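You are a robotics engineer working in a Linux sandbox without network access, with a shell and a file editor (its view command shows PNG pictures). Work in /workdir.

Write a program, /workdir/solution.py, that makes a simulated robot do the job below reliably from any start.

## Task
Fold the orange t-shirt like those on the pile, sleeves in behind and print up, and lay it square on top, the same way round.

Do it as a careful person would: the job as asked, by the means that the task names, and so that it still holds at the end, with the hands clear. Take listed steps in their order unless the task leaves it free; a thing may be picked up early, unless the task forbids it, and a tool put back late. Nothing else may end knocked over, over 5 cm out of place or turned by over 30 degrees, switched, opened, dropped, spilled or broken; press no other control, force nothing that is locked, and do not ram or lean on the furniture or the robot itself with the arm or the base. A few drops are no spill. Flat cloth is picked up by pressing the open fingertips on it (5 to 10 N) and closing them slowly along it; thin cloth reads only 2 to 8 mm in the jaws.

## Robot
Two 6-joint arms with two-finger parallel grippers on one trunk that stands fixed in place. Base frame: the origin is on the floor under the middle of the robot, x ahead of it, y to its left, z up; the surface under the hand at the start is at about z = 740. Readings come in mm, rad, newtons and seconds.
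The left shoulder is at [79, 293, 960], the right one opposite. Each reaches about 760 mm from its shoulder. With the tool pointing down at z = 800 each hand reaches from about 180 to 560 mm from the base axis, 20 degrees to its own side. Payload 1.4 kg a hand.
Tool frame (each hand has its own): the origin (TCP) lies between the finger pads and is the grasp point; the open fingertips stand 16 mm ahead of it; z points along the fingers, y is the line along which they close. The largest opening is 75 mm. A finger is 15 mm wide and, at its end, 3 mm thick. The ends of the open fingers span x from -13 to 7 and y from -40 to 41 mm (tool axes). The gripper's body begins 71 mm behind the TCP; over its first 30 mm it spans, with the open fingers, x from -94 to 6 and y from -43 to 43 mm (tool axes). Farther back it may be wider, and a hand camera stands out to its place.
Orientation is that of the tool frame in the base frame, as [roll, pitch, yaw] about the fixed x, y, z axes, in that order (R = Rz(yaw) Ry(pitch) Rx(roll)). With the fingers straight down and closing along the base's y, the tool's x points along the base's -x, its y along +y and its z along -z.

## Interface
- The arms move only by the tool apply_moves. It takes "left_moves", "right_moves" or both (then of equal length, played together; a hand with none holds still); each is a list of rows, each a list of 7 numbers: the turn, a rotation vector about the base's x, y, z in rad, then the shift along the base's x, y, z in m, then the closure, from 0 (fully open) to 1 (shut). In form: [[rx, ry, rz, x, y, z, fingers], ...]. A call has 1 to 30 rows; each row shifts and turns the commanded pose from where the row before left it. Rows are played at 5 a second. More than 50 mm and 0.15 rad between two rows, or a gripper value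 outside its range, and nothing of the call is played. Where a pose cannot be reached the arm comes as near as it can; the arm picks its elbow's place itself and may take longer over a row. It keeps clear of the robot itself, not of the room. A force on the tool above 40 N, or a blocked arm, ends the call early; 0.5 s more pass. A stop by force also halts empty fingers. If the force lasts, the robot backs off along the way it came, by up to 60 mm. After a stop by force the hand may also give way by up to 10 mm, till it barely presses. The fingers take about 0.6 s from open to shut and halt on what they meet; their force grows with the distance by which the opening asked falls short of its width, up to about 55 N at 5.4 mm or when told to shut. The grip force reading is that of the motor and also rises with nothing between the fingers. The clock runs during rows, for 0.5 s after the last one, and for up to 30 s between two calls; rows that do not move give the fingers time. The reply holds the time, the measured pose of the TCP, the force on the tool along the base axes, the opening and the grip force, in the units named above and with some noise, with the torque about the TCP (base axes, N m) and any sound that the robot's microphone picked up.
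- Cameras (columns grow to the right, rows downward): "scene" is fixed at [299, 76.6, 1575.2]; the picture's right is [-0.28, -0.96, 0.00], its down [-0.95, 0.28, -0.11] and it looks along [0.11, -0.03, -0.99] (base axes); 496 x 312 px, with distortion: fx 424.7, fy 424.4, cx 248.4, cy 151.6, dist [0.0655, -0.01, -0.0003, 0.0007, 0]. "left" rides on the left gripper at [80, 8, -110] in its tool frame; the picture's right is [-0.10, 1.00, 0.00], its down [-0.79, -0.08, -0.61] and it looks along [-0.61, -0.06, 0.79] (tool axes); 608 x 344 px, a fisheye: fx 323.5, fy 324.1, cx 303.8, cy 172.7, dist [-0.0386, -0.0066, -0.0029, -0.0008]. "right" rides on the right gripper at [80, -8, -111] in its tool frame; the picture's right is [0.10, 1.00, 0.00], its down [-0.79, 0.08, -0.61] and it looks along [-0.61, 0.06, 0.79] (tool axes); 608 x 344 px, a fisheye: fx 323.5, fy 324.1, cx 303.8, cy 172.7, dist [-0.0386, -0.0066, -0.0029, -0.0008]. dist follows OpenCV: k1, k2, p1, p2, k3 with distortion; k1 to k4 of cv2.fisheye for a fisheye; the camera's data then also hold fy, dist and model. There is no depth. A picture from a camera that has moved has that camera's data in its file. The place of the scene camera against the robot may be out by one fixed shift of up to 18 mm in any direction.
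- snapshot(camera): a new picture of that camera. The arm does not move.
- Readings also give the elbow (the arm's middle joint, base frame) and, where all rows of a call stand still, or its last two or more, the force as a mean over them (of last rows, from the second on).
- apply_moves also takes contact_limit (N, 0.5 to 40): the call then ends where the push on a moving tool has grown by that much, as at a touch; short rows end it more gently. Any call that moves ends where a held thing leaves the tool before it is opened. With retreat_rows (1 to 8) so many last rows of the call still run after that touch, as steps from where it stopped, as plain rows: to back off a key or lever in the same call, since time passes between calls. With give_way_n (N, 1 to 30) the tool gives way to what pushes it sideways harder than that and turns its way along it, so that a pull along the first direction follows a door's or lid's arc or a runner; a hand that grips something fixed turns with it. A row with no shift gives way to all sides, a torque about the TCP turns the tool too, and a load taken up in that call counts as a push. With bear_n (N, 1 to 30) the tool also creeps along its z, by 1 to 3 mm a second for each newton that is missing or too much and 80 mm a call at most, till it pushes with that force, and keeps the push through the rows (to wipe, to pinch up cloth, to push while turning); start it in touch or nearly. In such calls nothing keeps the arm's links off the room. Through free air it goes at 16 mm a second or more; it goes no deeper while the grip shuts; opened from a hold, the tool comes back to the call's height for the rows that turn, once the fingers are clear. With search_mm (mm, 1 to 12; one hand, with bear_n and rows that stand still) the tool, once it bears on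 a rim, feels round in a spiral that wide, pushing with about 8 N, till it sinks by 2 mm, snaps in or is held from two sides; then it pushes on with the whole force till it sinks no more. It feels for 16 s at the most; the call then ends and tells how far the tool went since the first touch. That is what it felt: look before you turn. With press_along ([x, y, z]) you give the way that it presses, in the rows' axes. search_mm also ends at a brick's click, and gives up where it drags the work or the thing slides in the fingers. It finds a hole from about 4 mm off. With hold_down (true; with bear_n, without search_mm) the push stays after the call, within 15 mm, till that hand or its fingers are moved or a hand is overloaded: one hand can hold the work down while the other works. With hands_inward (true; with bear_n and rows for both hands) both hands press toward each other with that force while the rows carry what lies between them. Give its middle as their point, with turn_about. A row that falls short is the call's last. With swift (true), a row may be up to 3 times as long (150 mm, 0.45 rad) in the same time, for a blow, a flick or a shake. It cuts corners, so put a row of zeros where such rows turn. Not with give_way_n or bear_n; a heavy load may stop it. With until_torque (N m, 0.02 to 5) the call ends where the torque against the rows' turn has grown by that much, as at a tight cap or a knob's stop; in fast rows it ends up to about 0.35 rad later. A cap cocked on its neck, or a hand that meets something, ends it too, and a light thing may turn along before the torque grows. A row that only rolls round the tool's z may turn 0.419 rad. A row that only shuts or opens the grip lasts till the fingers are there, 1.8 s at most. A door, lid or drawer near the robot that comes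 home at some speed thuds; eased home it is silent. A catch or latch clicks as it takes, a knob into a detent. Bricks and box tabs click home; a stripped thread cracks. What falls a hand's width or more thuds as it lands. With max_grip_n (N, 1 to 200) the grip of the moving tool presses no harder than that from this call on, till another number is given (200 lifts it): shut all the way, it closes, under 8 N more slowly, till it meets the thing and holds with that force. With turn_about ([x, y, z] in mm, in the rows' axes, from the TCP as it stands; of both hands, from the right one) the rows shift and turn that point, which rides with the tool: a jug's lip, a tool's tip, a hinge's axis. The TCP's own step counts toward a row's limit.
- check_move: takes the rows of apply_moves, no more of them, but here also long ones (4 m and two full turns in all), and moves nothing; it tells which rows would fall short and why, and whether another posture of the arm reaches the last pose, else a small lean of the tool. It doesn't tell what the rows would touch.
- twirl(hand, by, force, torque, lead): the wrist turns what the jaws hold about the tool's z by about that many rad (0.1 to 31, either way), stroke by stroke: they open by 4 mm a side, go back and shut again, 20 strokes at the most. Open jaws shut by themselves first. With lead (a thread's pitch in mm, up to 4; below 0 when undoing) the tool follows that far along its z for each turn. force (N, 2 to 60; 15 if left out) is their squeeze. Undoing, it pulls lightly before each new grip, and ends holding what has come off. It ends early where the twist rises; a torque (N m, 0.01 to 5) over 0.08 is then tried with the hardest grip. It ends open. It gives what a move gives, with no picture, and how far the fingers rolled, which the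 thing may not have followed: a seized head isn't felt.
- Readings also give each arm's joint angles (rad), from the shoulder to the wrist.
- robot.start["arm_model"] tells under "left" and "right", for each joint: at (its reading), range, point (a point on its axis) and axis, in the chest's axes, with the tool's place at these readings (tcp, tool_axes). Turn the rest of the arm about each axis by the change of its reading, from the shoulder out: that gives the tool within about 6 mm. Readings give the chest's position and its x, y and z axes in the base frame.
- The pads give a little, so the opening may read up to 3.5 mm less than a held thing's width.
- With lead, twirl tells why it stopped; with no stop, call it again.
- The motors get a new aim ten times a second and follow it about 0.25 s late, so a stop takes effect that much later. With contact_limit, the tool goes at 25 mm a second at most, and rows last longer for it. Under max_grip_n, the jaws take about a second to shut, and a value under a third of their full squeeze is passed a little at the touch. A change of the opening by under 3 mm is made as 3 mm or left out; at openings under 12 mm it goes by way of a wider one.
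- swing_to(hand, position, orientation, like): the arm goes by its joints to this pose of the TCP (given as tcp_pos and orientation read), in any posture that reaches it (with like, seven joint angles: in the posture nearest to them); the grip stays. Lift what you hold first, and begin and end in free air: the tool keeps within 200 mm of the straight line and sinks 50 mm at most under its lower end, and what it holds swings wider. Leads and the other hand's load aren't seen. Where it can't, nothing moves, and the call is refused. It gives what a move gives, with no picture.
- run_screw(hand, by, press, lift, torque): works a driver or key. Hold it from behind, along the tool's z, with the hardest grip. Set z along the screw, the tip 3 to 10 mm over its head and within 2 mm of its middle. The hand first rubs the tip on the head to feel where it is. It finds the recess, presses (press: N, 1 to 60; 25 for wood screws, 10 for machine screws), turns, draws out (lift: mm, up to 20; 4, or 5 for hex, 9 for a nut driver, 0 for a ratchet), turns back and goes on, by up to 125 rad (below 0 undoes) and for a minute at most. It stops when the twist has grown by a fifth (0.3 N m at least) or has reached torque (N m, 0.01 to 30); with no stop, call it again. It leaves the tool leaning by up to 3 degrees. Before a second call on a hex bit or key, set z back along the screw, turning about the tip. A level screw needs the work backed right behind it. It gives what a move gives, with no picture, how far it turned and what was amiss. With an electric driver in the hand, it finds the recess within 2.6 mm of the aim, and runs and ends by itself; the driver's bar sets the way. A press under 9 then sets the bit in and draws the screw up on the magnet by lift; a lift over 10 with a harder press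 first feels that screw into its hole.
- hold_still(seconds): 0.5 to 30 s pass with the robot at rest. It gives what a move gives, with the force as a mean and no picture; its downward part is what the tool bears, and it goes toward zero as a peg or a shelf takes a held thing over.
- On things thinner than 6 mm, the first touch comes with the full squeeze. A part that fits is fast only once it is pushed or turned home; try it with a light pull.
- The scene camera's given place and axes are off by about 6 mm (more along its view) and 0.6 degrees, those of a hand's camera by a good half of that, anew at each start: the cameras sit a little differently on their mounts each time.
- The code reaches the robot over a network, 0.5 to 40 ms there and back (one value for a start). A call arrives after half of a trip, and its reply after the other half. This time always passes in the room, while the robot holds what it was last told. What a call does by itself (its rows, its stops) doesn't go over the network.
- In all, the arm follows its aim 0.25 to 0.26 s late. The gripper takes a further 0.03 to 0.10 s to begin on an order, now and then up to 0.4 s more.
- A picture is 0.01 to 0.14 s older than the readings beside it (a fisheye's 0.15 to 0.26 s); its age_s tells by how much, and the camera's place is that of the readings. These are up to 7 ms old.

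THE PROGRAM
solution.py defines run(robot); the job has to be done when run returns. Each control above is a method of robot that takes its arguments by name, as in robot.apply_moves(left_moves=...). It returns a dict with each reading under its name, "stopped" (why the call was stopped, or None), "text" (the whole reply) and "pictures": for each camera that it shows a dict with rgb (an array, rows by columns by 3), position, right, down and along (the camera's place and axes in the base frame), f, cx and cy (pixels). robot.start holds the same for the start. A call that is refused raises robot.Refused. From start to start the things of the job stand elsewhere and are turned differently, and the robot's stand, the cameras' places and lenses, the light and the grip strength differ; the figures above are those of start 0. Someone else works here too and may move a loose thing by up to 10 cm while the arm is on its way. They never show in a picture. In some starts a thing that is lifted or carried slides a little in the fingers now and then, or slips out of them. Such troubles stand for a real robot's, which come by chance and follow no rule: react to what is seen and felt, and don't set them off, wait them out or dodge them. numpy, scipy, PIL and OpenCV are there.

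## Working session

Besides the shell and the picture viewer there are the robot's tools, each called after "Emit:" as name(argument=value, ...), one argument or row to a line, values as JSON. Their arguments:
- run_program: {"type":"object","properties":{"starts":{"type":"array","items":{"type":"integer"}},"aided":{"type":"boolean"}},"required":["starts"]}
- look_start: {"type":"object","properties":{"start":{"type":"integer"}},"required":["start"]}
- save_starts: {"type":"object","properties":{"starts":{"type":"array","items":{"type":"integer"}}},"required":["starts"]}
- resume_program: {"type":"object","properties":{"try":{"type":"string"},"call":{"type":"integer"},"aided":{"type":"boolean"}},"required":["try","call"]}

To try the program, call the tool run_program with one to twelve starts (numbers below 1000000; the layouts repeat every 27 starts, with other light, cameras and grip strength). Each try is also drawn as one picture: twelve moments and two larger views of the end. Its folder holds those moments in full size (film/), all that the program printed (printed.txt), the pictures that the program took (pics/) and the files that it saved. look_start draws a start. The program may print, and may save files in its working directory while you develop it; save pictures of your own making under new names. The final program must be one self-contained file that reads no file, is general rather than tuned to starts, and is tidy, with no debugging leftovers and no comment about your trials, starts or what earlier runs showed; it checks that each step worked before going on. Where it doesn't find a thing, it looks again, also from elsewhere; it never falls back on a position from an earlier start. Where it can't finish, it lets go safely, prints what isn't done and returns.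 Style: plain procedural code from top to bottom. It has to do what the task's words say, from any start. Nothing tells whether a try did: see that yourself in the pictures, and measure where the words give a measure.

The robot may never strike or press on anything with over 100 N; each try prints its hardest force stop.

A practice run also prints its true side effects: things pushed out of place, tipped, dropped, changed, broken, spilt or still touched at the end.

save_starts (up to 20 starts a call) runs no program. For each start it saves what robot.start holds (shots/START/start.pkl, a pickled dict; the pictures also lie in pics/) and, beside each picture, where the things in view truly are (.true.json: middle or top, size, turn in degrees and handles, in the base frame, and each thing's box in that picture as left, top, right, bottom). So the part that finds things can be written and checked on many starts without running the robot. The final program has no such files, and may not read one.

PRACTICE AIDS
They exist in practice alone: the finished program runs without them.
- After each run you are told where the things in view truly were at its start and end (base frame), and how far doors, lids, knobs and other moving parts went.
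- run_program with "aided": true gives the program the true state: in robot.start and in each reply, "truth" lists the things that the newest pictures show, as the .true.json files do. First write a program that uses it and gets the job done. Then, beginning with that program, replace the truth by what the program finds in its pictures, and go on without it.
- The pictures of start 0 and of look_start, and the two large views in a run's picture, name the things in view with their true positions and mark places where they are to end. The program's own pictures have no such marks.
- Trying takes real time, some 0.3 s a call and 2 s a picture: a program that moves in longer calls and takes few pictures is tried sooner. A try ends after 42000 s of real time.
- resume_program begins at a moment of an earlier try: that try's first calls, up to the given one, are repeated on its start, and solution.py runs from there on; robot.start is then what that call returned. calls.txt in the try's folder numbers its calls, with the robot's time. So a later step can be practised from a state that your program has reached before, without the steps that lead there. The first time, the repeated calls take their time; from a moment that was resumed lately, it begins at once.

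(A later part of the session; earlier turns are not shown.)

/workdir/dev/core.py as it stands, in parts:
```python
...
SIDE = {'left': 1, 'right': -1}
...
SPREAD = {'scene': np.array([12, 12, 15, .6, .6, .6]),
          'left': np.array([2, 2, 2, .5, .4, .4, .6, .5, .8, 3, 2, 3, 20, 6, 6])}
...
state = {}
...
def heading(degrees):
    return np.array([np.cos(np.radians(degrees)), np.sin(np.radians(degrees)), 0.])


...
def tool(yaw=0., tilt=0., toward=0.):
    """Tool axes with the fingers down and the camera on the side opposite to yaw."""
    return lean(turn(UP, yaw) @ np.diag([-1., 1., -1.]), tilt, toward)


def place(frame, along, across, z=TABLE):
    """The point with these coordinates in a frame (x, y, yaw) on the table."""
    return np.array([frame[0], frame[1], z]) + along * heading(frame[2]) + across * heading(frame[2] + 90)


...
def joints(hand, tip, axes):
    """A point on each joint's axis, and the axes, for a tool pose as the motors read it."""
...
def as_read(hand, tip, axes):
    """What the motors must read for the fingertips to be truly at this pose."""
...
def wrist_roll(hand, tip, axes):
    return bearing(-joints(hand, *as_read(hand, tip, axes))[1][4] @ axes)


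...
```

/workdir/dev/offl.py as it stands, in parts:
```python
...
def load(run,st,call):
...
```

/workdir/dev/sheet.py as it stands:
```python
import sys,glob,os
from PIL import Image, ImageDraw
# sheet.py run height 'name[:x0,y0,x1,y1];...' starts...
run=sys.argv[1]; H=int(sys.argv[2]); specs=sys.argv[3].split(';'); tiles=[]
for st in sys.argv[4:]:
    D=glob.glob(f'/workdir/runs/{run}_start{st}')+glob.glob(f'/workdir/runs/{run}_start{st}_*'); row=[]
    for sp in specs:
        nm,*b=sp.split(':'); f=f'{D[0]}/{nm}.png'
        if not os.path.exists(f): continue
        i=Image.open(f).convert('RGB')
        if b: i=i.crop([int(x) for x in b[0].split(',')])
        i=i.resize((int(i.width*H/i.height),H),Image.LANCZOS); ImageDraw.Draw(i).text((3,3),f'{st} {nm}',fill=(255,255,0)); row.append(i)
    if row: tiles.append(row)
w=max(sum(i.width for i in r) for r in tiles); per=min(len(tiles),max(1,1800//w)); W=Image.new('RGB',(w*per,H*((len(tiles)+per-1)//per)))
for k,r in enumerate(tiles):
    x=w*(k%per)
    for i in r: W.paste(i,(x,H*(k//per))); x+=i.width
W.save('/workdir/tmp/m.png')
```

```bash
cd /workdir/dev; python3 sheet.py 036 150 'packet:0,0,400,400;turned:0,0,400,400;laid;final' 216 217 219 220 222 223 224 225 226 227 228 229; for s in 216 217 219 220 222 223 224 225 226 227 228 229; do echo "== $s"; awk '/LAYOUT/{print} /STEP laying/,0' /workdir/runs/036_start$s/log.txt | grep -E 'LAYOUT|MEASURE|RESULT|PILE now|pinch|depth|held|creep|!!' | cut -c1-170 | awk '/RESULT/{if(r++)next} {print}'; done
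```

```text
== 216
LAYOUT 0 380 14
MEASURE [642.6 169.9 190.5] 221 181
depth 36.6676032020315
   creep [('left', 50, 49, [-2.4, 0.0, 4.0]), ('right', 48, 49, [-3.2, -1.9, 3.7])]
   held left [ 59. -23.] 7.4
   held right [53. 21.] 7.4
pinch left [145. -72.]
pinch right [167.  66.]
PILE now in seen frame [ 3. -2.] -0.7 771.0
RESULT corners [[-10, 71], [19, -116], [209, -83], [188, 103]] own [[188, 85], [197, -54], [125, 42], [131, -27]] neck [199.  34.] top 826.0
PILE now in seen frame [ 1. 20.] -10.5 771.0
== 217
LAYOUT 1 368 18
MEASURE [638.9 176.6 189.6] 217 199
depth 27.593954267810147
   !! stopped in row 6 (left hand): the force on the tool passed its limit at 40 N (the readings are from after the stop); the commanded pose is now the measured one
   creep [('left', 8, 8, [-2.0, 0.1, -1.7]), ('right', 19, 19, [1.2, 1.8, -1.0])]
   creep [('left', 13, 16, [-7.2, -0.9, 10.9]), ('right', 23, 27, [-3.9, -2.4, 3.8])]
   creep [('left', 17, 24, [-9.6, -1.5, 8.7]), ('right', 31, 35, [-3.7, -2.3, 4.1])]
   creep [('left', 24, 32, [-11.5, -1.0, 8.8]), ('right', 31, 35, [-2.8, -1.9, 3.3])]
   creep [('left', 26, 29, [-5.9, -1.9, 6.8]), ('right', 31, 35, [-4.9, -2.1, 4.3])]
   held left [ 33. -24.] 6.7
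   held right [35. 29.] 6.7
pinch left [168. -86.]
pinch right [175.  53.]
PILE now in seen frame [24.  6.] -2.0 771.0
RESULT corners [[-2, 93], [-1, -107], [195, -111], [201, 93]] own [[197, 62], [190, -95], [115, 18], [112, -33]] neck [200.  -0.] top 815.0
PILE now in seen frame [19. 36.] -4.5 771.0
== 219
LAYOUT 3 380 14
MEASURE [630.8 218.  210.8] 223 194
depth 40.121002494580296
   creep [('left', 51, 52, [-1.2, -0.6, 3.5]), ('right', 58, 52, [-3.2, -1.9, 4.1])]
   held left [ 56. -18.] 5.3
   held right [67. 23.] 8.2
pinch left [162. -95.]
pinch right [147.  49.]
PILE now in seen frame [3. 3.] -0.2 771.0
RESULT corners [[16, 98], [19, -88], [173, -123], [214, 70]] own [[201, 23], [175, -97], [127, 17], [120, -59]] neck [209. -20.] top 822.0
PILE now in seen frame [-8.  3.] 2.4 771.0
== 220
LAYOUT 4 380 18
MEASURE [626.4 207.8 204.4] 212 195
depth 22.0
   creep [('left', 32, 34, [-5.3, -1.8, 5.9]), ('right', 37, 34, [-2.9, -2.9, 4.5])]
   held left [ 38. -28.] 4.8
   held right [39. 27.] 3.9
   creep [('right', 12, 14, [-4.5, -4.0, 6.4])]
   held left [ 39. -28.] 4.8
   held right [57. 34.] 4.2
pinch left [164. -69.]
pinch right [137.  44.]
PILE now in seen frame [27. 14.] -9.7 771.0
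RESULT corners [[-19, -108], [182, -92], [172, 106], [-25, 80]] own [[179, 70], [169, -77], [62, 28], [77, -36]] neck [162.   3.] top 820.0
PILE now in seen frame [104.  71.] -86.3 771.0
   !! right hand OOR: row 4 (row 4: the arm would meet the robot's body; short by 19.0 mm and 0.087 rad)
   !! right hand OOR: row 4 (row 4: the arm would meet the robot's body; short by 31.0 mm and 0.122 rad)
   !! right hand OOR: row 4 (row 4: the arm would meet the robot's body; short by 31.0 mm and 0.105 rad)
== 222
LAYOUT 6 368 18
MEASURE [641.3 195.7 198.3] 221 186
depth 36.71296691383952
   creep [('left', 51, 49, [-3.6, 0.3, 2.7]), ('right', 50, 49, [-4.5, -1.9, 3.2])]
   held left [ 54. -26.] 8.6
   held right [53. 27.] 8.9
pinch left [163. -76.]
pinch right [163.  55.]
PILE now in seen frame [26.  7.] -0.6 771.0
RESULT corners [[-31, -96], [165, -98], [170, 92], [-20, 90]] own [[160, 67], [158, -81], [79, 29], [87, -38]] neck [174.  -3.] top 819.0
   !! stopped in row 11 (right hand): the force on the tool passed its limit at 40 N (the readings are from after the stop); the commanded pose is now the measured one
PILE now in seen frame [29. 15.] 1.8 771.0
== 223
LAYOUT 7 368 14
MEASURE [623.6 219.7 207.9] 229 185
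depth 42.0
   !! the left forearm leant on something, up to 24 N
   !! the left forearm leant on something, up to 23 N
   creep [('left', 53, 54, [-1.8, -0.8, 5.5]), ('right', 48, 54, [-3.7, -1.5, 3.5])]
   held left [ 59. -22.] 6.9
   held right [61. 22.] 2.1
   creep [('right', 13, 14, [-2.8, -3.4, 4.3])]
   held left [ 59. -21.] 6.9
   held right [81. 31.] 4.6
pinch left [162. -95.]
pinch right [140.  49.]
PILE now in seen frame [21. 29.] -5.6 771.0
RESULT corners [[-21, 107], [43, -94], [175, -117], [177, 76]] own [[173, 35], [159, -97], [56, 95], [70, 32]] neck [117.  87.] top 837.0
   !! right hand OOR: row 13 (row 13: joint 4 at its end (1 is at the shoulder); short by 5.0 mm and 0.122 rad)
PILE now in seen frame [21.  9.] -1.3 771.0
== 224
LAYOUT 8 368 18
MEASURE [634.5 218.7 210.3] 224 197
depth 42.0
   creep [('left', 54, 54, [-1.8, 0.6, 4.5]), ('right', 55, 54, [-4.5, -4.0, 3.0])]
   held left [ 55. -25.] 3.4
   held right [57. 22.] 6.5
   creep [('left', 5, 14, [-9.0, 1.5, 9.6])]
   creep [('left', 5, 10, [-7.2, -0.7, 8.1])]
   held left [ 64. -30.] 4.6
   held right [58. 22.] 6.5
pinch left [150. -73.]
pinch right [155.  59.]
PILE now in seen frame [-2. -6.] -2.4 771.0
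RESULT corners [[-7, -75], [197, -73], [204, 111], [9, 113]] own [[202, 88], [174, -50], [122, 54], [112, -12]] neck [209.  19.] top 818.0
   !! stopped in row 3 (right hand): the force on the tool passed its limit at 40 N (the readings are from after the stop); the commanded pose is now the measured one
   !! stopped in row 5 (right hand): the force on the tool passed its limit at 40 N (the readings are from after the stop); the commanded pose is now the measured one
PILE now in seen frame [-5.  1.] -0.1 771.0
== 225
LAYOUT 9 368 14
MEASURE [613.2 214.3 212.5] 202 218
depth 22.0
   creep [('left', 31, 34, [-2.3, 0.2, 4.0]), ('right', 36, 34, [-4.1, -3.7, 5.0])]
   held left [ 39. -23.] 8.8
   held right [39. 19.] 0.0
   creep [('right', 7, 14, [-3.4, -2.8, 3.4])]
   held left [ 39. -23.] 8.8
   held right [51. 25.] 0.0
   creep [('right', 11, 14, [-2.8, -3.0, 3.5])]
   held left [ 40. -23.] 8.8
   held right [59. 31.] 0.0
MEASURE [619.7 210.  209.6] 199 214
depth 22.0
   creep [('left', 35, 34, [-1.4, -0.5, 3.6]), ('right', 32, 34, [-6.0, -4.2, 5.6])]
   held left [ 39. -22.] 8.6
   held right [42. 23.] 0.0
   creep [('right', 9, 14, [-4.1, -4.1, 6.0])]
   held left [ 40. -22.] 8.6
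   held right [57. 27.] 0.0
   creep [('right', 8, 14, [-2.0, -3.4, 3.7])]
   held left [ 40. -22.] 8.6
   held right [69. 36.] 0.0
MEASURE [620.6 210.  208.6] 202 216
depth 22.0
   creep [('left', 28, 34, [-7.5, -1.8, 5.7]), ('right', 34, 34, [-4.8, -3.0, 5.3])]
   held left [ 35. -19.] 7.3
   held right [38. 21.] 0.0
   creep [('right', 10, 14, [-3.7, -4.4, 6.3])]
   held left [ 35. -19.] 7.3
   held right [53. 27.] 0.0
   creep [('right', 10, 14, [-3.7, -5.2, 6.9])]
   held left [ 35. -19.] 7.3
   held right [66. 33.] 0.0
== 226
LAYOUT 10 380 14
MEASURE [620.2 207.6 208.7] 203 218
depth 22.0
   creep [('left', 34, 34, [-1.5, 0.3, 2.7]), ('right', 35, 34, [-3.4, -2.7, 5.2])]
   held left [ 36. -13.] 5.5
   held right [40. 21.] 1.9
   creep [('right', 9, 14, [-2.6, -3.4, 5.1])]
   held left [ 36. -13.] 5.5
   held right [54. 27.] 1.9
   creep [('right', 10, 14, [-1.9, -2.8, 4.8])]
   held left [ 36. -13.] 5.5
   held right [68. 36.] 2.2
pinch left [ 171. -104.]
pinch right [144.  61.]
PILE now in seen frame [33. 49.] -14.2 771.0
RESULT corners [[-63, 82], [28, -88], [163, -106], [174, 69]] own [[-15, 81], [130, 68], [37, 25], [-10, 9]] neck [71. 94.] top 837.0
PILE now in seen frame [145.  63.] -113.9 771.0
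== 227
LAYOUT 11 368 14
MEASURE [642.9 203.8 203. ] 216 187
depth 25.87958544619761
   creep [('left', 36, 38, [-3.3, -1.1, 4.3]), ('right', 43, 38, [-4.0, -1.9, 4.6])]
   held left [ 42. -21.] 6.2
   held right [52. 22.] 4.5
pinch left [158. -75.]
pinch right [153.  62.]
PILE now in seen frame [-5.  9.] -3.5 771.0
RESULT corners [[-23, 35], [31, -109], [207, -71], [192, 97]] own [[184, 63], [184, -64], [92, 41], [94, -29]] neck [ 63. -91.] top 831.0
PILE now in seen frame [-16.   6.] -2.8 771.0
== 228
LAYOUT 12 380 18
MEASURE [635.6 206.6 202. ] 220 191
depth 33.200073372435384
   creep [('left', 41, 45, [-8.6, -2.4, 5.1]), ('right', 51, 45, [-4.3, -2.0, 4.9])]
   held left [ 51. -27.] 7.0
   held right [54. 28.] 4.5
pinch left [161. -84.]
pinch right [155.  47.]
PILE now in seen frame [-4. 10.] -0.7 771.0
RESULT corners [[15, 74], [21, -115], [182, -113], [183, 81]] own [[179, 54], [164, -92], [116, 12], [113, -59]] neck [192.  -6.] top 830.0
PILE now in seen frame [-8.  1.] 10.0 771.0
== 229
LAYOUT 13 368 18
MEASURE [617.2 218.6 208.8] 205 186
depth 22.0
   creep [('left', 30, 34, [-3.1, -1.0, 4.1]), ('right', 35, 34, [-4.8, -3.5, 4.2])]
   held left [ 35. -28.] 7.4
   held right [39. 24.] 8.0
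pinch left [164. -75.]
pinch right [162.  49.]
PILE now in seen frame [15.  1.] -0.7 771.0
RESULT corners [[13, -103], [219, -89], [192, 104], [-8, 81]] own [[194, 89], [208, -70], [114, 52], [99, -22]] neck [194.  18.] top 814.0
PILE now in seen frame [15. 13.] -2.9 771.0
```

View /workdir/tmp/m.png

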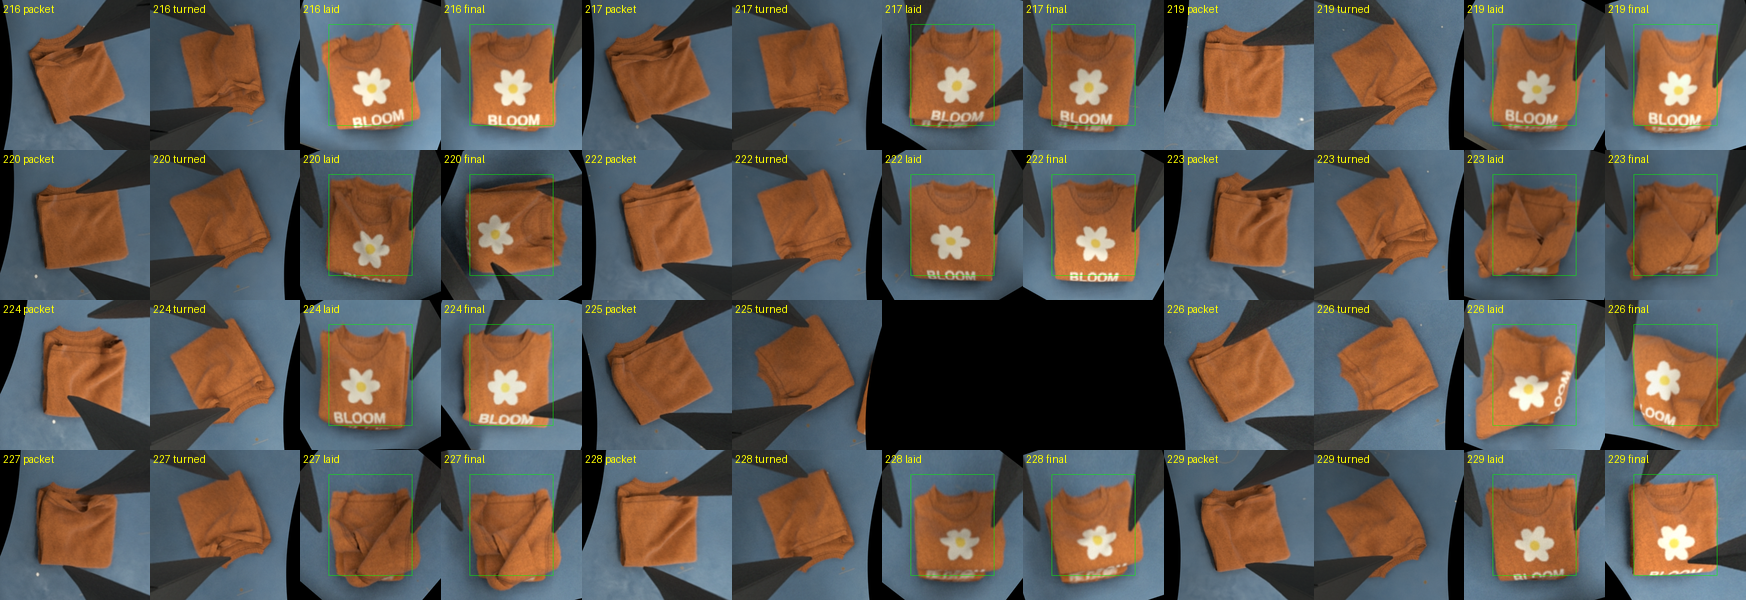

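```bash
cd /workdir/dev; for s in 225 226 224; do echo "== $s"; awk '/STEP turning/,/STEP drawing/' /workdir/runs/036_start$s/log.txt | grep -E 'MEASURE|slide|!!|TROUBLE|let_go' | cut -c1-170; done; for s in 223; do echo "== $s"; awk '/STEP drawing/,/STEP putting/' /workdir/runs/036_start$s/log.txt | grep -E '^pile|clasp|push|!!' | cut -c1-170; done
```

```text
== 225
MEASURE [451.9   3.9  13.4] 202 208
 c103 slide t=120/1054 |l [538  69 839] e=[-4 -3  6] re=1 tilt=22 op=75.0
 c104 slide t=121/1063 |l [541  71 768] e=[-1  0 -1] re=1 tilt=18 op=75.0
 c105 slide t=123/1111 |l [547  70 759] e=[ 6 -2 -9] re=1 tilt=19 op=75.0
 c106 slide t=125/1194 |l [552 116 756] e=[ 17 -15  -3] re=5 tilt=18 op=74.8
 c107 slide t=127/1285 |l [527 192 753] e=[ 3  0 -3] re=1 tilt=7 op=74.8
 c108 slide t=128/1316 |l [519 213 753] e=[-2  5  0] re=1 tilt=4 op=74.8
 c109 slide t=129/1348 |l [518 211 752] e=[-18   9 -13] re=4 tilt=0 op=75.0
 c110 slide t=130/1390 |l [516 213 824] e=[ -2   2 -18] re=1 tilt=7 op=75.0
MEASURE [443.  121.5  27.9] 218 207
 c116 slide t=142/1418 |l [538 175 838] e=[-2  2  5] re=1 tilt=6 op=75.0
 c117 slide t=143/1425 |l [540 172 769] e=[0 0 0] re=0 tilt=2 op=75.0
 c118 slide t=145/1479 |l [544 171 757] e=[  5  -2 -12] re=1 tilt=2 op=75.0
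 c119 slide t=148/1620 |l [536 176 753] e=[-2  8 -4] re=1 tilt=11 op=74.8
 c120 slide t=151/1771 |l [553 159 757] e=[22 -5  3] re=6 tilt=10 op=74.8
 c121 slide t=152/1820 |l [528 155 751] e=[-2 -8 -5] re=3 tilt=3 op=75.0
 c122 slide t=153/1853 |l [529 152 754] e=[-17   3  -9] re=4 tilt=4 op=75.0
 c123 slide t=155/1891 |l [524 155 827] e=[ -4   3 -18] re=2 tilt=4 op=75.0
MEASURE [643.4 166.5 207.5] 205 214
 c129 slide t=162/1910 |l [526 158 837] e=[-3  0  4] re=0 tilt=13 op=75.0
 c130 slide t=163/1917 |l [528 157 768] e=[-1 -1 -1] re=1 tilt=9 op=75.0
 c131 slide t=165/1965 |l [533 156 755] e=[  5  -1 -13] re=1 tilt=10 op=75.0
 c132 slide t=166/2014 |l [531 164 752] e=[ 10 -13  -3] re=3 tilt=10 op=75.0
 c133 slide t=168/2074 |l [509 197 750] e=[ 1  0 -2] re=1 tilt=3 op=75.0
 c134 slide t=169/2099 |l [506 202 750] e=[1 0 0] re=0 tilt=2 op=75.0
 c135 slide t=170/2134 |l [506 199 751] e=[-13  10 -11] re=3 tilt=1 op=75.0
 c136 slide t=171/2170 |l [504 203 824] e=[ -2   4 -17] re=2 tilt=4 op=75.0
MEASURE [613.1 213.4 212.4] 202 217
== 226
MEASURE [464.1 -13.2  17.2] 211 210
 c89 slide t=112/951 |l [552  59 840] e=[-1 -2  7] re=2 tilt=22 op=75.1
 c90 slide t=113/958 |l [553  61 766] e=[ 0  0 -3] re=1 tilt=19 op=75.1
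 c91 slide t=115/1006 |l [557  59 755] e=[  4  -3 -11] re=1 tilt=20 op=75.1
 c92 slide t=117/1084 |l [553 107 743] e=[ 13 -17 -13] re=4 tilt=15 op=74.7
 c93 slide t=120/1175 |l [521 194 739] e=[ 0  5 -4] re=1 tilt=1 op=74.7
 c94 slide t=121/1203 |l [518 207 739] e=[1 2 0] re=0 tilt=0 op=74.7
 c95 slide t=122/1243 |l [522 205 742] e=[-10   8  -9] re=3 tilt=3 op=74.7
 c96 slide t=123/1283 |l [518 209 819] e=[ -3   4 -14] re=2 tilt=4 op=75.1
MEASURE [451.3 111.6  30.8] 213 207
 c102 slide t=134/1319 |l [540 171 837] e=[-3  5  4] re=2 tilt=4 op=75.1
 c103 slide t=135/1321 |l [543 166 769] e=[0 0 0] re=0 tilt=0 op=75.1
 c104 slide t=137/1336 |l [546 163 755] e=[  3  -2 -14] re=1 tilt=0 op=75.1
 c105 slide t=140/1467 |l [535 167 740] e=[ -4   4 -14] re=2 tilt=7 op=74.7
 c106 slide t=143/1620 |l [548 156 739] e=[17 -6 -1] re=5 tilt=5 op=75.1
 c107 slide t=144/1675 |l [535 154 738] e=[ 6 -9 -1] re=3 tilt=3 op=75.1
 c108 slide t=145/1719 |l [536 150 742] e=[-19   7  -8] re=4 tilt=3 op=75.1
 c109 slide t=146/1760 |l [530 153 812] e=[ -7   3 -20] re=2 tilt=2 op=75.1
MEASURE [607.6 227.1 234.2] 202 223
 c115 slide t=155/1781 |l [544 150 840] e=[-5  5  7] re=1 tilt=14 op=75.1
 c116 slide t=156/1784 |l [546 145 768] e=[-3  0 -1] re=0 tilt=11 op=75.1
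 c117 slide t=158/1816 |l [549 144 756] e=[  3  -1 -12] re=1 tilt=11 op=75.1
 c118 slide t=159/1872 |l [541 150 742] e=[  3  -3 -14] re=1 tilt=10 op=75.1
 c119 slide t=161/1935 |l [534 157 742] e=[ 6 -5 -1] re=2 tilt=7 op=75.1
 c120 slide t=162/1971 |l [528 163 741] e=[ 3  0 -1] re=1 tilt=5 op=75.1
 c121 slide t=163/2005 |l [529 161 742] e=[-11   5 -11] re=3 tilt=2 op=75.1
 c122 slide t=164/2037 |l [525 164 822] e=[ -4   4 -10] re=2 tilt=7 op=75.1
MEASURE [618.1 210.4 214.1] 203 221
 c128 slide t=174/2060 |l [529 160 836] e=[-5  6  3] re=1 tilt=11 op=75.1
 c129 slide t=175/2062 |l [532 155 769] e=[-3  1  0] re=1 tilt=7 op=75.1
 c130 slide t=177/2071 |l [538 153 757] e=[  6  -2 -12] re=1 tilt=9 op=75.1
 c131 slide t=179/2102 |l [534 157 745] e=[  0  -1 -12] re=0 tilt=7 op=75.1
 c132 slide t=180/2151 |l [534 159 739] e=[ 4 -4 -6] re=1 tilt=7 op=75.1
 c133 slide t=181/2177 |l [531 163 740] e=[ 2 -1  1] re=1 tilt=6 op=75.1
 c134 slide t=182/2208 |l [530 162 743] e=[-8  5 -9] re=2 tilt=4 op=75.1
 c135 slide t=183/2237 |l [526 161 821] e=[ -4  -1 -12] re=2 tilt=8 op=75.1
MEASURE [620.3 207.  208.8] 203 215
== 224
MEASURE [437.5  16.9  -8.6] 209 205
 c89 slide t=114/973 |l [536  42 838] e=[-1 -5  5] re=2 tilt=16 op=75.0
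 c90 slide t=115/980 |l [533  47 767] e=[-4  1 -2] re=1 tilt=11 op=75.0
 c91 slide t=116/1024 |l [537  44 757] e=[  4  -3 -10] re=1 tilt=12 op=75.0
 c92 slide t=119/1099 |l [535 105 745] e=[  5 -12 -12] re=3 tilt=5 op=75.0
 c93 slide t=121/1195 |l [520 181 742] e=[-3 -8 -3] re=2 tilt=2 op=75.0
 c94 slide t=122/1242 |l [519 203 742] e=[-2 -4  1] re=1 tilt=1 op=75.0
 c95 slide t=123/1284 |l [518 202 748] e=[-1 23 -7] re=3 tilt=2 op=75.0
 c96 slide t=124/1319 |l [510 207 814] e=[ -7   5 -24] re=3 tilt=5 op=75.0
MEASURE [428.6 146.9  -1.3] 219 199
 c102 slide t=136/1344 |l [538 144 834] e=[0 0 1] re=1 tilt=1 op=75.0
 c103 slide t=136/1346 |l [542 143 777] e=[ 4 -1  8] re=1 tilt=1 op=75.0
 c104 slide t=138/1363 |l [543 143 760] e=[  1   0 -17] re=0 tilt=1 op=75.0
 c105 slide t=141/1507 |l [536 150 745] e=[ -1  -2 -16] re=2 tilt=3 op=74.9
 c106 slide t=144/1677 |l [538 158 745] e=[ 7 -4  1] re=3 tilt=3 op=74.9
 c107 slide t=145/1740 |l [535 165 745] e=[ 5  1 -1] re=2 tilt=2 op=74.9
 c108 slide t=146/1789 |l [535 165 747] e=[-12   5  -9] re=2 tilt=2 op=75.0
 c109 slide t=148/1830 |l [530 167 814] e=[ -5   2 -23] re=3 tilt=4 op=75.0
   !! left hand OOR: row 10 (row 10: joint 4 at its end (1 is at the shoulder); short by 9.0 mm and 0.122 rad)
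   !! stopped in row 11 (left hand): the force on the tool passed its limit at 42 N (the readings are from after the stop); the commanded pose is now the measured one
TROUBLE a move was stopped (stopped in row 11 (left hand): the force on the tool passed its limit at 42 N (the readings are from after the stop); the commanded pose is no
 c111 let_go t=152/1912 |l [560 114 780] e=[-10   3 -19] re=2 tilt=6 op=75.0 |r [ 286 -435  943] e=[0 0 0] re=0 tilt=2 op=74.8
   !! stopped in row 3 (left hand): the force on the tool passed its limit at 40 N (the readings are from after the stop); the commanded pose is now the measured one
 c112 let_go t=154/1944 |l [573 108 791] e=[13 -5 11] re=3 tilt=9 op=75.0 |r [ 286 -435  943] e=[0 0 0] re=0 tilt=2 op=74.8
MEASURE [635.4 219.8 210.5] 225 196
== 223
pile [ 300.1 -382.2  -10.7] 0.8923076923076924
pile [ 299.6 -382.   -10.7] 0.9090909090909091
pile [ 283.1 -154.3   16.6] 0.9411764705882353
 c150 clasp t=196/1828 |l [377 190 859] e=[0 2 2] re=1 tilt=61 op=37.6 |r [456  44 858] e=[ 3 -3  1] re=0 tilt=61 op=39.7
 c151 clasp t=196/1830 |l [376 188 819] e=[-1  0 -2] re=1 tilt=60 op=37.6 |r [453  44 818] e=[ 0 -3 -3] re=1 tilt=60 op=39.7
 c152 clasp t=197/1832 |l [375 190 805] e=[-2  1  0] re=1 tilt=60 op=37.6 |r [454  48 805] e=[0 0 0] re=0 tilt=61 op=39.7
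 c156 clasp t=198/1840 |l [380 199 773] e=[ 1 -1  1] re=1 tilt=60 op=37.6 |r [462  67 792] e=[ 9  6 20] re=4 tilt=64 op=39.5
 c157 clasp t=200/1847 |l [382 198 765] e=[ 2 -1 -9] re=1 tilt=61 op=37.6 |r [463  70 790] e=[ 1  3 -3] re=1 tilt=65 op=39.3
   !! the left forearm leant on something, up to 24 N
 c160 push t=203/1935 |l [430 222 761] e=[ 0 -2 -4] re=1 tilt=62 op=37.6 |r [504  96 768] e=[ -7   1 -22] re=2 tilt=64 op=39.5
   !! the left forearm leant on something, up to 23 N
 c163 clasp t=204/1998 |l [436 227 749] e=[  3  -1 -12] re=1 tilt=62 op=6.9 |r [510  94 754] e=[ -2   0 -15] re=1 tilt=63 op=2.1
 c166 clasp t=206/2062 |r [511  98 768] e=[5 3 2] re=2 tilt=65 op=37.6
 c167 clasp t=207/2112 |r [512  98 767] e=[ 1  0 -1] re=1 tilt=66 op=37.6
 c170 push t=209/2158 |r [518 109 767] e=[ 3 -2  0] re=1 tilt=66 op=37.6
 c173 clasp t=210/2214 |r [523 111 756] e=[ -3   3 -11] re=1 tilt=65 op=4.6
```

```bash
cd /workdir/dev; for s in 222 224 216 229; do echo "== $s"; awk '/STEP drawing/,0' /workdir/runs/036_start$s/log.txt | grep -E '^pile|shove|!!|PILE e' | cut -c1-130; done
```

```text
== 222
pile [ 302.6 -538.5   31.6] 0.9333333333333333
PILE error 173 -285 62.6
 c130 shove t=168/1765 |r [ 424 -610  870] e=[2 2 4] re=1 tilt=9 op=75.0
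 c131 shove t=169/1768 |r [ 421 -611  776] e=[-1  1  0] re=1 tilt=5 op=75.0
 c132 shove t=169/1770 |r [ 422 -612  746] e=[-1  0 -2] re=0 tilt=4 op=75.0
 c133 shove t=171/1775 |r [ 422 -612  745] e=[ 0  0 -1] re=0 tilt=4 op=75.0
 c134 shove t=173/1781 |r [ 413 -568  745] e=[ 29 -48   0] re=11 tilt=6 op=74.9
 c135 shove t=176/1794 |r [ 348 -412  742] e=[-5 21 -3] re=5 tilt=11 op=74.9
 c136 shove t=178/1801 |r [ 325 -342  742] e=[-7  9  0] re=3 tilt=9 op=75.0
 c137 shove t=178/1805 |r [ 324 -334  741] e=[  0 -61  -1] re=11 tilt=7 op=75.0
   !! stopped in row 3 (right hand): the force on the tool passed its limit at 40 N (the readings are from after the stop); the co
 c138 shove t=180/1810 |r [ 326 -282  742] e=[  3 -10   1] re=2 tilt=4 op=75.0
 c141 shove t=181/1819 |r [ 312 -287  748] e=[-2 11 -4] re=2 tilt=8 op=75.0
 c142 shove t=182/1822 |r [ 312 -297  864] e=[-2  1 -2] re=1 tilt=7 op=75.0
pile [ 276.9 -146.9  -20.9] 0.9703703703703703
PILE error 10 -44 10.1
 c150 shove t=194/1849 |r [ 325 -314  873] e=[ 3 -7  1] re=1 tilt=40 op=75.0
 c151 shove t=195/1852 |r [ 323 -307  782] e=[1 0 0] re=1 tilt=40 op=75.0
 c152 shove t=195/1855 |r [ 322 -307  754] e=[0 0 0] re=0 tilt=40 op=75.0
 c153 shove t=197/1858 |r [ 322 -307  753] e=[ 0  0 -1] re=0 tilt=40 op=75.0
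 c154 shove t=198/1863 |r [ 338 -261  752] e=[2 0 0] re=1 tilt=41 op=75.0
 c155 shove t=200/1871 |r [ 339 -227  754] e=[ 2 -1  2] re=1 tilt=40 op=74.9
 c156 shove t=200/1875 |r [ 339 -227  754] e=[ 2 -1  2] re=1 tilt=40 op=74.9
 c159 shove t=201/1883 |r [ 314 -247  749] e=[-9  4 -9] re=2 tilt=39 op=75.0
 c160 shove t=203/1886 |r [ 320 -249  871] e=[-2  1 -1] re=1 tilt=39 op=75.0
pile [303.7 -93.1 -30.4] 0.9645390070921985
PILE error 7 -3 0.6
PILE error 173 278 -62.0
 c207 shove t=264/2783 |r [429 -17 873] e=[6 0 7] re=2 tilt=8 op=75.0
 c208 shove t=265/2786 |r [425 -18 775] e=[ 2 -1 -1] re=1 tilt=4 op=75.0
 c209 shove t=265/2788 |r [424 -16 749] e=[1 2 1] re=1 tilt=4 op=75.0
 c210 shove t=267/2792 |r [425 -15 740] e=[ 1  1 -9] re=0 tilt=4 op=74.9
 c211 shove t=269/2849 |r [414 -59 741] e=[27 49  1] re=11 tilt=5 op=74.9
 c212 shove t=272/2968 |r [ 373 -169  740] e=[16 25 -1] re=4 tilt=7 op=75.0
   !! stopped in row 11 (right hand): the force on the tool passed its limit at 40 N (the readings are from after the stop); the c
 c213 shove t=274/3075 |r [ 357 -250  742] e=[21 25  2] re=6 tilt=4 op=74.8
 c214 shove t=276/3172 |r [ 318 -363  742] e=[ -8 -11   0] re=3 tilt=9 op=75.0
 c215 shove t=277/3194 |r [ 315 -363  742] e=[-10 -11   1] re=3 tilt=8 op=75.0
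 c218 shove t=278/3216 |r [ 310 -334  748] e=[-6 -8 -4] re=2 tilt=7 op=75.0
 c219 shove t=279/3219 |r [ 318 -326  865] e=[ 3  0 -1] re=1 tilt=6 op=75.0
pile [ 320.  -481.4   27.2] 0.6850393700787402
PILE error 44 31 -4.4
 c227 shove t=291/3252 |r [ 349 -315  866] e=[-3 -1 -6] re=1 tilt=39 op=75.0
 c228 shove t=292/3255 |r [ 356 -313  786] e=[4 2 4] re=1 tilt=40 op=75.0
 c229 shove t=293/3257 |r [ 353 -315  754] e=[1 0 0] re=0 tilt=40 op=75.0
 c230 shove t=294/3261 |r [ 353 -315  754] e=[0 0 0] re=0 tilt=40 op=75.0
 c231 shove t=296/3289 |r [ 371 -349  752] e=[0 4 0] re=1 tilt=41 op=74.9
 c232 shove t=297/3326 |r [ 382 -373  754] e=[7 2 2] re=1 tilt=40 op=75.0
 c233 shove t=298/3352 |r [ 381 -374  754] e=[6 0 2] re=1 tilt=40 op=74.9
 c236 shove t=298/3390 |r [ 348 -359  748] e=[-12  -8 -10] re=2 tilt=39 op=75.0
 c237 shove t=300/3395 |r [ 358 -350  869] e=[-2  1 -3] re=1 tilt=40 op=75.0
pile [ 339.5 -512.4   29.2] 0.6854838709677419
PILE error 45 -2 -2.4
== 224
pile [ 252.8 -479.9   19.9] 0.9017857142857143
PILE error 128 -269 50.9
 c126 shove t=172/1986 |r [ 381 -574  868] e=[0 1 2] re=1 tilt=6 op=74.8
 c127 shove t=173/1988 |r [ 382 -577  779] e=[ 1 -2  3] re=1 tilt=6 op=74.8
 c128 shove t=174/1989 |r [ 381 -574  748] e=[0 1 0] re=1 tilt=7 op=74.8
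 c129 shove t=176/1993 |r [ 382 -576  740] e=[ 1 -1 -7] re=0 tilt=6 op=74.8
 c130 shove t=178/2001 |r [ 365 -511  744] e=[ 39 -58   4] re=14 tilt=9 op=74.6
 c131 shove t=181/2010 |r [ 330 -431  741] e=[ 29 -62  -3] re=11 tilt=6 op=74.6
   !! stopped in row 8 (right hand): the force on the tool passed its limit at 40 N (the readings are from after the stop); the co
 c132 shove t=183/2019 |r [ 311 -334  740] e=[ 12 -43  -1] re=6 tilt=5 op=74.8
   !! stopped in row 11 (right hand): the force on the tool passed its limit at 40 N (the readings are from after the stop); the c
 c133 shove t=184/2023 |r [ 309 -315  740] e=[ 10 -25  -1] re=4 tilt=4 op=74.8
   !! stopped in row 3 (right hand): the force on the tool passed its limit at 40 N (the readings are from after the stop); the co
 c136 shove t=185/2028 |r [ 292 -317  753] e=[3 0 1] re=0 tilt=6 op=74.8
 c137 shove t=187/2031 |r [ 282 -316  862] e=[-6  1 -4] re=1 tilt=6 op=74.8
pile [ 273.1 -192.2  -19.6] 0.9714285714285714
PILE error 37 -78 11.4
 c145 shove t=198/2057 |r [ 325 -352  871] e=[ 5 -1 -1] re=1 tilt=40 op=74.8
 c146 shove t=199/2059 |r [ 323 -348  785] e=[3 2 3] re=0 tilt=40 op=74.8
 c147 shove t=200/2061 |r [ 321 -349  753] e=[ 0  2 -1] re=1 tilt=40 op=74.8
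 c148 shove t=202/2064 |r [ 320 -349  753] e=[-1 -1  0] re=0 tilt=40 op=74.8
 c149 shove t=204/2071 |r [ 336 -292  749] e=[-4 -3 -3] re=1 tilt=40 op=74.8
 c150 shove t=206/2081 |r [ 350 -236  755] e=[5 1 3] re=1 tilt=41 op=74.6
 c151 shove t=206/2085 |r [ 350 -236  754] e=[5 1 2] re=1 tilt=41 op=74.6
 c154 shove t=207/2091 |r [ 321 -261  751] e=[-9  0 -7] re=2 tilt=39 op=74.8
 c155 shove t=208/2094 |r [ 329 -260  869] e=[-1  0 -3] re=1 tilt=40 op=74.8
pile [ 317.2 -103.4  -29.6] 0.9861111111111112
PILE error 31 1 1.4
PILE error 149 245 -49.5
 c213 shove t=279/3555 |r [467 -33 873] e=[ 6 -1  7] re=2 tilt=10 op=74.9
 c214 shove t=280/3562 |r [459 -32 773] e=[-3  0 -3] re=1 tilt=4 op=74.9
 c215 shove t=281/3579 |r [458 -33 745] e=[-4 -2 -3] re=1 tilt=3 op=74.9
 c216 shove t=283/3594 |r [460 -31 742] e=[ 2  2 -2] re=1 tilt=3 op=74.9
 c217 shove t=285/3638 |r [447 -61 743] e=[40 54  1] re=13 tilt=8 op=74.8
 c218 shove t=288/3719 |r [ 348 -220  740] e=[-10 -25  -3] re=6 tilt=12 op=74.9
 c219 shove t=290/3761 |r [ 319 -275  739] e=[-3 -2 -1] re=3 tilt=8 op=74.9
 c220 shove t=291/3783 |r [ 318 -283  739] e=[15 71  0] re=15 tilt=7 op=74.9
   !! stopped in row 3 (right hand): the force on the tool passed its limit at 40 N (the readings are from after the stop); the co
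 c221 shove t=293/3825 |r [ 313 -330  741] e=[10 24  2] re=5 tilt=4 op=75.0
   !! stopped in row 5 (right hand): the force on the tool passed its limit at 40 N (the readings are from after the stop); the co
 c224 shove t=294/3849 |r [ 299 -322  752] e=[6 6 0] re=2 tilt=5 op=74.0
 c225 shove t=295/3860 |r [ 286 -326  861] e=[-7  2 -5] re=1 tilt=6 op=74.0
pile [ 254.8 -462.4   17.1] 0.7786259541984732
PILE error 8 10 -2.8
== 216
pile [ 338.7 -439.3    0.5] 0.8951612903225806
pile [ 339.  -439.5    0.5] 0.890625
pile [ 339.6 -439.7    0.3] 0.8962962962962963
PILE error -46 -311 -16.7
 c128 shove t=166/2128 |r [ 457 -575  867] e=[-2 -2  1] re=0 tilt=7 op=75.0
 c129 shove t=168/2130 |r [ 457 -573  776] e=[-2  0  0] re=1 tilt=5 op=75.0
 c130 shove t=168/2131 |r [ 464 -577  753] e=[ 5 -4  5] re=1 tilt=5 op=75.0
 c131 shove t=170/2134 |r [ 464 -576  742] e=[  0   0 -11] re=0 tilt=5 op=75.0
 c132 shove t=172/2140 |r [ 473 -503  741] e=[ 10 -31  -1] re=6 tilt=2 op=75.0
 c133 shove t=175/2156 |r [ 463 -368  740] e=[ 2 12  0] re=2 tilt=8 op=75.0
 c134 shove t=177/2164 |r [ 453 -286  741] e=[1 5 1] re=1 tilt=7 op=74.9
 c135 shove t=178/2171 |r [ 443 -226  740] e=[ 2 -2 -1] re=1 tilt=5 op=75.0
 c136 shove t=179/2174 |r [ 442 -223  740] e=[1 1 0] re=1 tilt=6 op=75.0
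 c139 shove t=180/2180 |r [ 427 -237  746] e=[-22  15  -6] re=4 tilt=10 op=75.0
 c140 shove t=182/2183 |r [ 449 -248  858] e=[ 0  3 -8] re=2 tilt=8 op=75.0
pile [ 283.1 -173.4   19.7] 0.9384615384615385
PILE error -17 -1 2.7
PILE error -62 305 19.4
 c187 shove t=243/3280 |r [353  -4 858] e=[ 2  3 -8] re=2 tilt=6 op=75.0
 c188 shove t=244/3283 |r [356  -1 792] e=[ 4  6 16] re=2 tilt=5 op=75.0
 c189 shove t=245/3285 |r [351  -9 748] e=[-1 -2  0] re=1 tilt=6 op=75.0
 c190 shove t=246/3289 |r [352  -8 739] e=[ 1  0 -9] re=0 tilt=6 op=74.9
 c191 shove t=248/3334 |r [388 -66 741] e=[ 0 35  2] re=6 tilt=2 op=75.0
 c192 shove t=251/3423 |r [ 424 -210  741] e=[  4 -23   0] re=4 tilt=10 op=75.0
 c193 shove t=253/3498 |r [ 443 -270  740] e=[-3  2 -1] re=1 tilt=6 op=74.9
 c194 shove t=255/3556 |r [ 459 -340  740] e=[-1 -3  0] re=1 tilt=6 op=75.0
 c195 shove t=256/3578 |r [ 461 -343  740] e=[ 1 -6  0] re=1 tilt=7 op=75.0
 c198 shove t=256/3606 |r [ 452 -317  742] e=[ -8  -7 -10] re=2 tilt=7 op=75.0
 c199 shove t=258/3614 |r [ 458 -315  860] e=[-1 -5 -6] re=1 tilt=7 op=75.0
pile [ 328.3 -454.4    7.5] 0.4899328859060403
PILE error -12 0 7.3
== 229
pile [ 255.3 -524.5    6.6] 0.8629032258064516
pile [ 257.5 -522.     6.6] 0.8495575221238938
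pile [ 255.6 -524.6    6.5] 0.8548387096774194
PILE error 78 -376 23.6
 c147 shove t=187/2118 |r [ 370 -646  873] e=[-1 -1  7] re=1 tilt=5 op=75.0
 c148 shove t=188/2120 |r [ 368 -641  776] e=[-3  5  0] re=1 tilt=5 op=75.0
 c149 shove t=189/2122 |r [ 371 -647  748] e=[ 0 -2  0] re=0 tilt=5 op=75.0
 c150 shove t=190/2125 |r [ 373 -651  739] e=[ 2 -3 -9] re=1 tilt=4 op=75.0
 c151 shove t=193/2131 |r [ 374 -597  741] e=[ 20 -55   1] re=11 tilt=6 op=74.9
 c152 shove t=196/2143 |r [ 341 -423  737] e=[-4 26 -4] re=6 tilt=12 op=75.0
 c153 shove t=197/2152 |r [ 340 -371  737] e=[-4  9  0] re=2 tilt=7 op=75.0
 c154 shove t=199/2161 |r [ 345 -304  737] e=[-3  7  0] re=1 tilt=7 op=75.0
 c155 shove t=200/2169 |r [ 349 -238  738] e=[-8  6  1] re=2 tilt=7 op=74.9
 c156 shove t=201/2172 |r [ 349 -239  738] e=[-8  5  0] re=2 tilt=7 op=74.9
 c159 shove t=202/2177 |r [ 355 -266  746] e=[ 5  5 -6] re=1 tilt=7 op=75.0
 c160 shove t=203/2180 |r [ 348 -270  866] e=[-1  2  0] re=0 tilt=6 op=75.0
pile [ 274.3 -111.   -15.3] 0.9929078014184397
PILE error -15 -18 1.7
PILE error 58 366 -21.9
 c207 shove t=265/3111 |r [412  -8 869] e=[5 1 3] re=1 tilt=4 op=72.8
 c208 shove t=266/3114 |r [407  -6 779] e=[0 3 3] re=1 tilt=4 op=72.8
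 c209 shove t=267/3116 |r [405 -12 744] e=[-3 -3 -4] re=1 tilt=6 op=72.8
 c210 shove t=268/3120 |r [407  -8 739] e=[ 2  3 -5] re=1 tilt=6 op=72.8
 c211 shove t=271/3160 |r [401 -55 741] e=[28 55  2] re=12 tilt=7 op=72.8
 c212 shove t=274/3286 |r [ 344 -230  738] e=[ -7 -27  -3] re=6 tilt=12 op=72.8
 c213 shove t=275/3346 |r [ 337 -286  738] e=[ -6 -13   0] re=3 tilt=8 op=72.8
 c214 shove t=277/3405 |r [ 337 -341  737] e=[-4  2 -1] re=1 tilt=6 op=72.8
 c215 shove t=278/3455 |r [ 332 -419  739] e=[-12  -6   1] re=2 tilt=7 op=72.8
 c216 shove t=279/3482 |r [ 333 -417  738] e=[-11  -5  -1] re=2 tilt=7 op=72.6
 c219 shove t=280/3512 |r [ 346 -391  746] e=[ 5 -6 -6] re=1 tilt=7 op=72.8
 c220 shove t=281/3514 |r [ 348 -386  865] e=[ 6 -2 -1] re=1 tilt=7 op=72.8
pile [ 231.5 -531.9    4.9] 0.5581395348837209
PILE error -25 -8 -1.6
```

```bash
cd /workdir/dev; grep -n 'spot' old26/main.py | head -2; cat offl.py | head -40; python3 - <<'E'
import pickle,sys,numpy as np
sys.path.insert(0,'/workdir'); import solution as S
S.state['error']=pickle.load(open(f'/workdir/runs/036_start223/turned.pkl','rb'))['error']
def bend(h,tip,d,lean):
    ax=S.tool(d-90*S.SIDE[h],lean,d); P,A=S.joints(h,*S.as_read(h,np.array(tip,float),ax))
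    f,l=P[3]-P[2],P[4]-P[3]
    return round(np.degrees(np.arctan2(np.cross(l,f)@A[1],f@l))),round(np.linalg.norm(P[3]-P[1])),round(S.wrist_roll(h,np.array(tip,float),ax))
print('223',bend('left',(382,198,765),0,61),bend('left',(430,222,761),0,62))
S.state['error']={k:np.zeros(len(v)) for k,v in S.SPREAD.items()}
for x in (550,570,590):
  for y in (190,215,240):
    o=[]
    for away in (0,10,20,30):
        F=np.array([x,y,away]); L=S.place(F,-108,80,757); R=S.place(F,-108,-80,757); heel=R-150*S.heading(away+28)+10*S.heading(away-62)
        o.append(f"{bend('left',L,away-28,60)[:2]} R{bend('right',R,away+28,60)[1:]} h{heel[:2].round()}")
    print(x,y,' | '.join(o))
E
```

```text
163:    hand, spot = HAND[side], np.array([410., 145. * side, PACKET[1]])
168:        shift, spin = spot - middle, wrapped(180 - packet[2])
import glob,json,numpy as np,cv2,sys,pickle
for f in ('devhead.py','core.py','grasp.py'): exec(open('/workdir/dev/'+f).read())
def log(*a): print(*a)
def load(run,st,call):
    D=(glob.glob(f'/workdir/runs/{run}_start{st}')+glob.glob(f'/workdir/runs/{run}_start{st}_*'))[0]
    calls=[int(l.split()[0]) for l in open(D+'/calls.txt') if 'snapshot' in l]; pics=[p for p in sorted(glob.glob(D+'/pics/*.png')) if '/000_' not in p]
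    calls=calls[len(calls)-len(pics):]; f=pics[calls.index(call) if call>0 else call]
    v=json.load(open(f[:-4]+'.json')); v['rgb']=cv2.imread(f)[...,::-1].copy(); v['camera']=cam=f[:-4].split('_')[-1]; state['tints']={cam:[]}; v['rgb']=balanced(cam,v['rgb']); v['axes']=np.array([v['right'],v['down'],v['along']]).T; v['position']=np.array(v['position'])
    px,o=cloth_edges(v['rgb']); v['edge'],v['next']=rays(v,px),rays(v,px+o[:,::-1]*[-1,1])
    if cam in SIDE:
        s=SIDE[cam]; M=np.array([[-.1*s,1,0],[-.79,-.08*s,-.61],[-.61,-.06*s,.79]]).T; U,_,V=np.linalg.svd(v['axes']@M.T); R=U@V
        v['posture']=joints(cam,v['position']-R@[80,8*s,-110]+R@TIP,R)
    return v
def kept(run,st,name='half'):
    D=(glob.glob(f'/workdir/runs/{run}_start{st}')+glob.glob(f'/workdir/runs/{run}_start{st}_*'))[0]
    d=pickle.load(open(f'{D}/{name}.pkl','rb')); state['error']=d['error']; return d
223 (64, 155, -66) (68, 176, -74)
550 190 (69, 159) R(360, 73) h[314.  31.] | (78, 147) R(336, 82) h[345.  -8.] | (74, 154) R(326, 91) h[383. -40.] | (60, 179) R(332, 100) h[425. -66.]
550 215 (65, 161) R(381, 72) h[314.  56.] | (78, 144) R(355, 81) h[345.  17.] | (78, 146) R(344, 90) h[383. -15.] | (66, 166) R(348, 99) h[425. -41.]
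550 240 (60, 166) R(403, 71) h[314.  81.] | (77, 144) R(376, 80) h[345.  42.] | (81, 141) R(362, 89) h[383.  10.] | (71, 155) R(364, 97) h[425. -16.]
570 190 (64, 177) R(370, 75) h[334.  31.] | (72, 164) R(347, 84) h[365.  -8.] | (69, 170) R(340, 92) h[403. -40.] | (57, 194) R(348, 101) h[445. -66.]
570 215 (61, 179) R(391, 74) h[334.  56.] | (72, 162) R(367, 82) h[365.  17.] | (73, 163) R(357, 91) h[403. -15.] | (62, 182) R(363, 99) h[445. -41.]
570 240 (56, 184) R(412, 73) h[334.  81.] | (71, 162) R(387, 81) h[365.  42.] | (75, 158) R(375, 90) h[403.  10.] | (67, 172) R(379, 98) h[445. -16.]
590 190 (59, 195) R(381, 76) h[354.  31.] | (67, 182) R(360, 85) h[385.  -8.] | (65, 187) R(354, 93) h[423. -40.] | (54, 210) R(364, 102) h[465. -66.]
590 215 (56, 197) R(401, 75) h[354.  56.] | (67, 180) R(379, 84) h[385.  17.] | (67, 180) R(371, 92) h[423. -15.] | (59, 198) R(378, 100) h[465. -41.]
590 240 (52, 202) R(422, 74) h[354.  81.] | (66, 180) R(398, 83) h[385.  42.] | (69, 175) R(388, 91) h[423.  10.] | (63, 189) R(394, 99) h[465. -16.]
```

```bash
cd /workdir/runs/036_start223; ls film; grep -c . calls.txt; sed -n 155,163p calls.txt; grep -l 'leant' /workdir/runs/*/log.txt; grep -h -B1 'leant' /workdir/runs/*/log.txt | cut -c1-150 | head -40
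```

```text
00_0s.png
01_24s.png
02_41s.png
03_54s.png
04_75s.png
05_95s.png
06_125s.png
07_150s.png
08_190s.png
09_218s.png
10_273s.png
11_325s.png
268
155 197.1 s snapshot
156 198.2 s apply_moves
157 199.8 s apply_moves
158 199.8 s snapshot
159 199.8 s snapshot
160 202.6 s apply_moves
161 202.6 s snapshot
162 202.6 s snapshot
163 204.2 s apply_moves
/workdir/runs/006_start12/log.txt
/workdir/runs/006_start8/log.txt
/workdir/runs/036_start223/log.txt
   !! right joints allow a turn about the tool's z of: [1.222, -1.571]
   !! the left forearm leant on something, up to 12 N
--
   !! right joints allow a turn about the tool's z of: [2.618, -1.571]
   !! the left forearm leant on something, up to 11 N
--
   !! right joints allow a turn about the tool's z of: [0.873, 0.0]
   !! the left forearm leant on something, up to 45 N
--
   !! right joints allow a turn about the tool's z of: [0.873, 0.0]
   !! the left forearm leant on something, up to 11 N
--
   !! right joints allow a turn about the tool's z of: [2.269, -1.92]
   !! the left forearm leant on something, up to 4 N
--
 c157 clasp t=200/1847 |l [382 198 765] e=[ 2 -1 -9] re=1 tilt=61 op=37.6 |r [463  70 790] e=[ 1  3 -3] re=1 tilt=65 op=39.3
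   !! the left forearm leant on something, up to 24 N
 c160 push t=203/1935 |l [430 222 761] e=[ 0 -2 -4] re=1 tilt=62 op=37.6 |r [504  96 768] e=[ -7   1 -22] re=2 tilt=64 op=39.5
   !! the left forearm leant on something, up to 23 N
```

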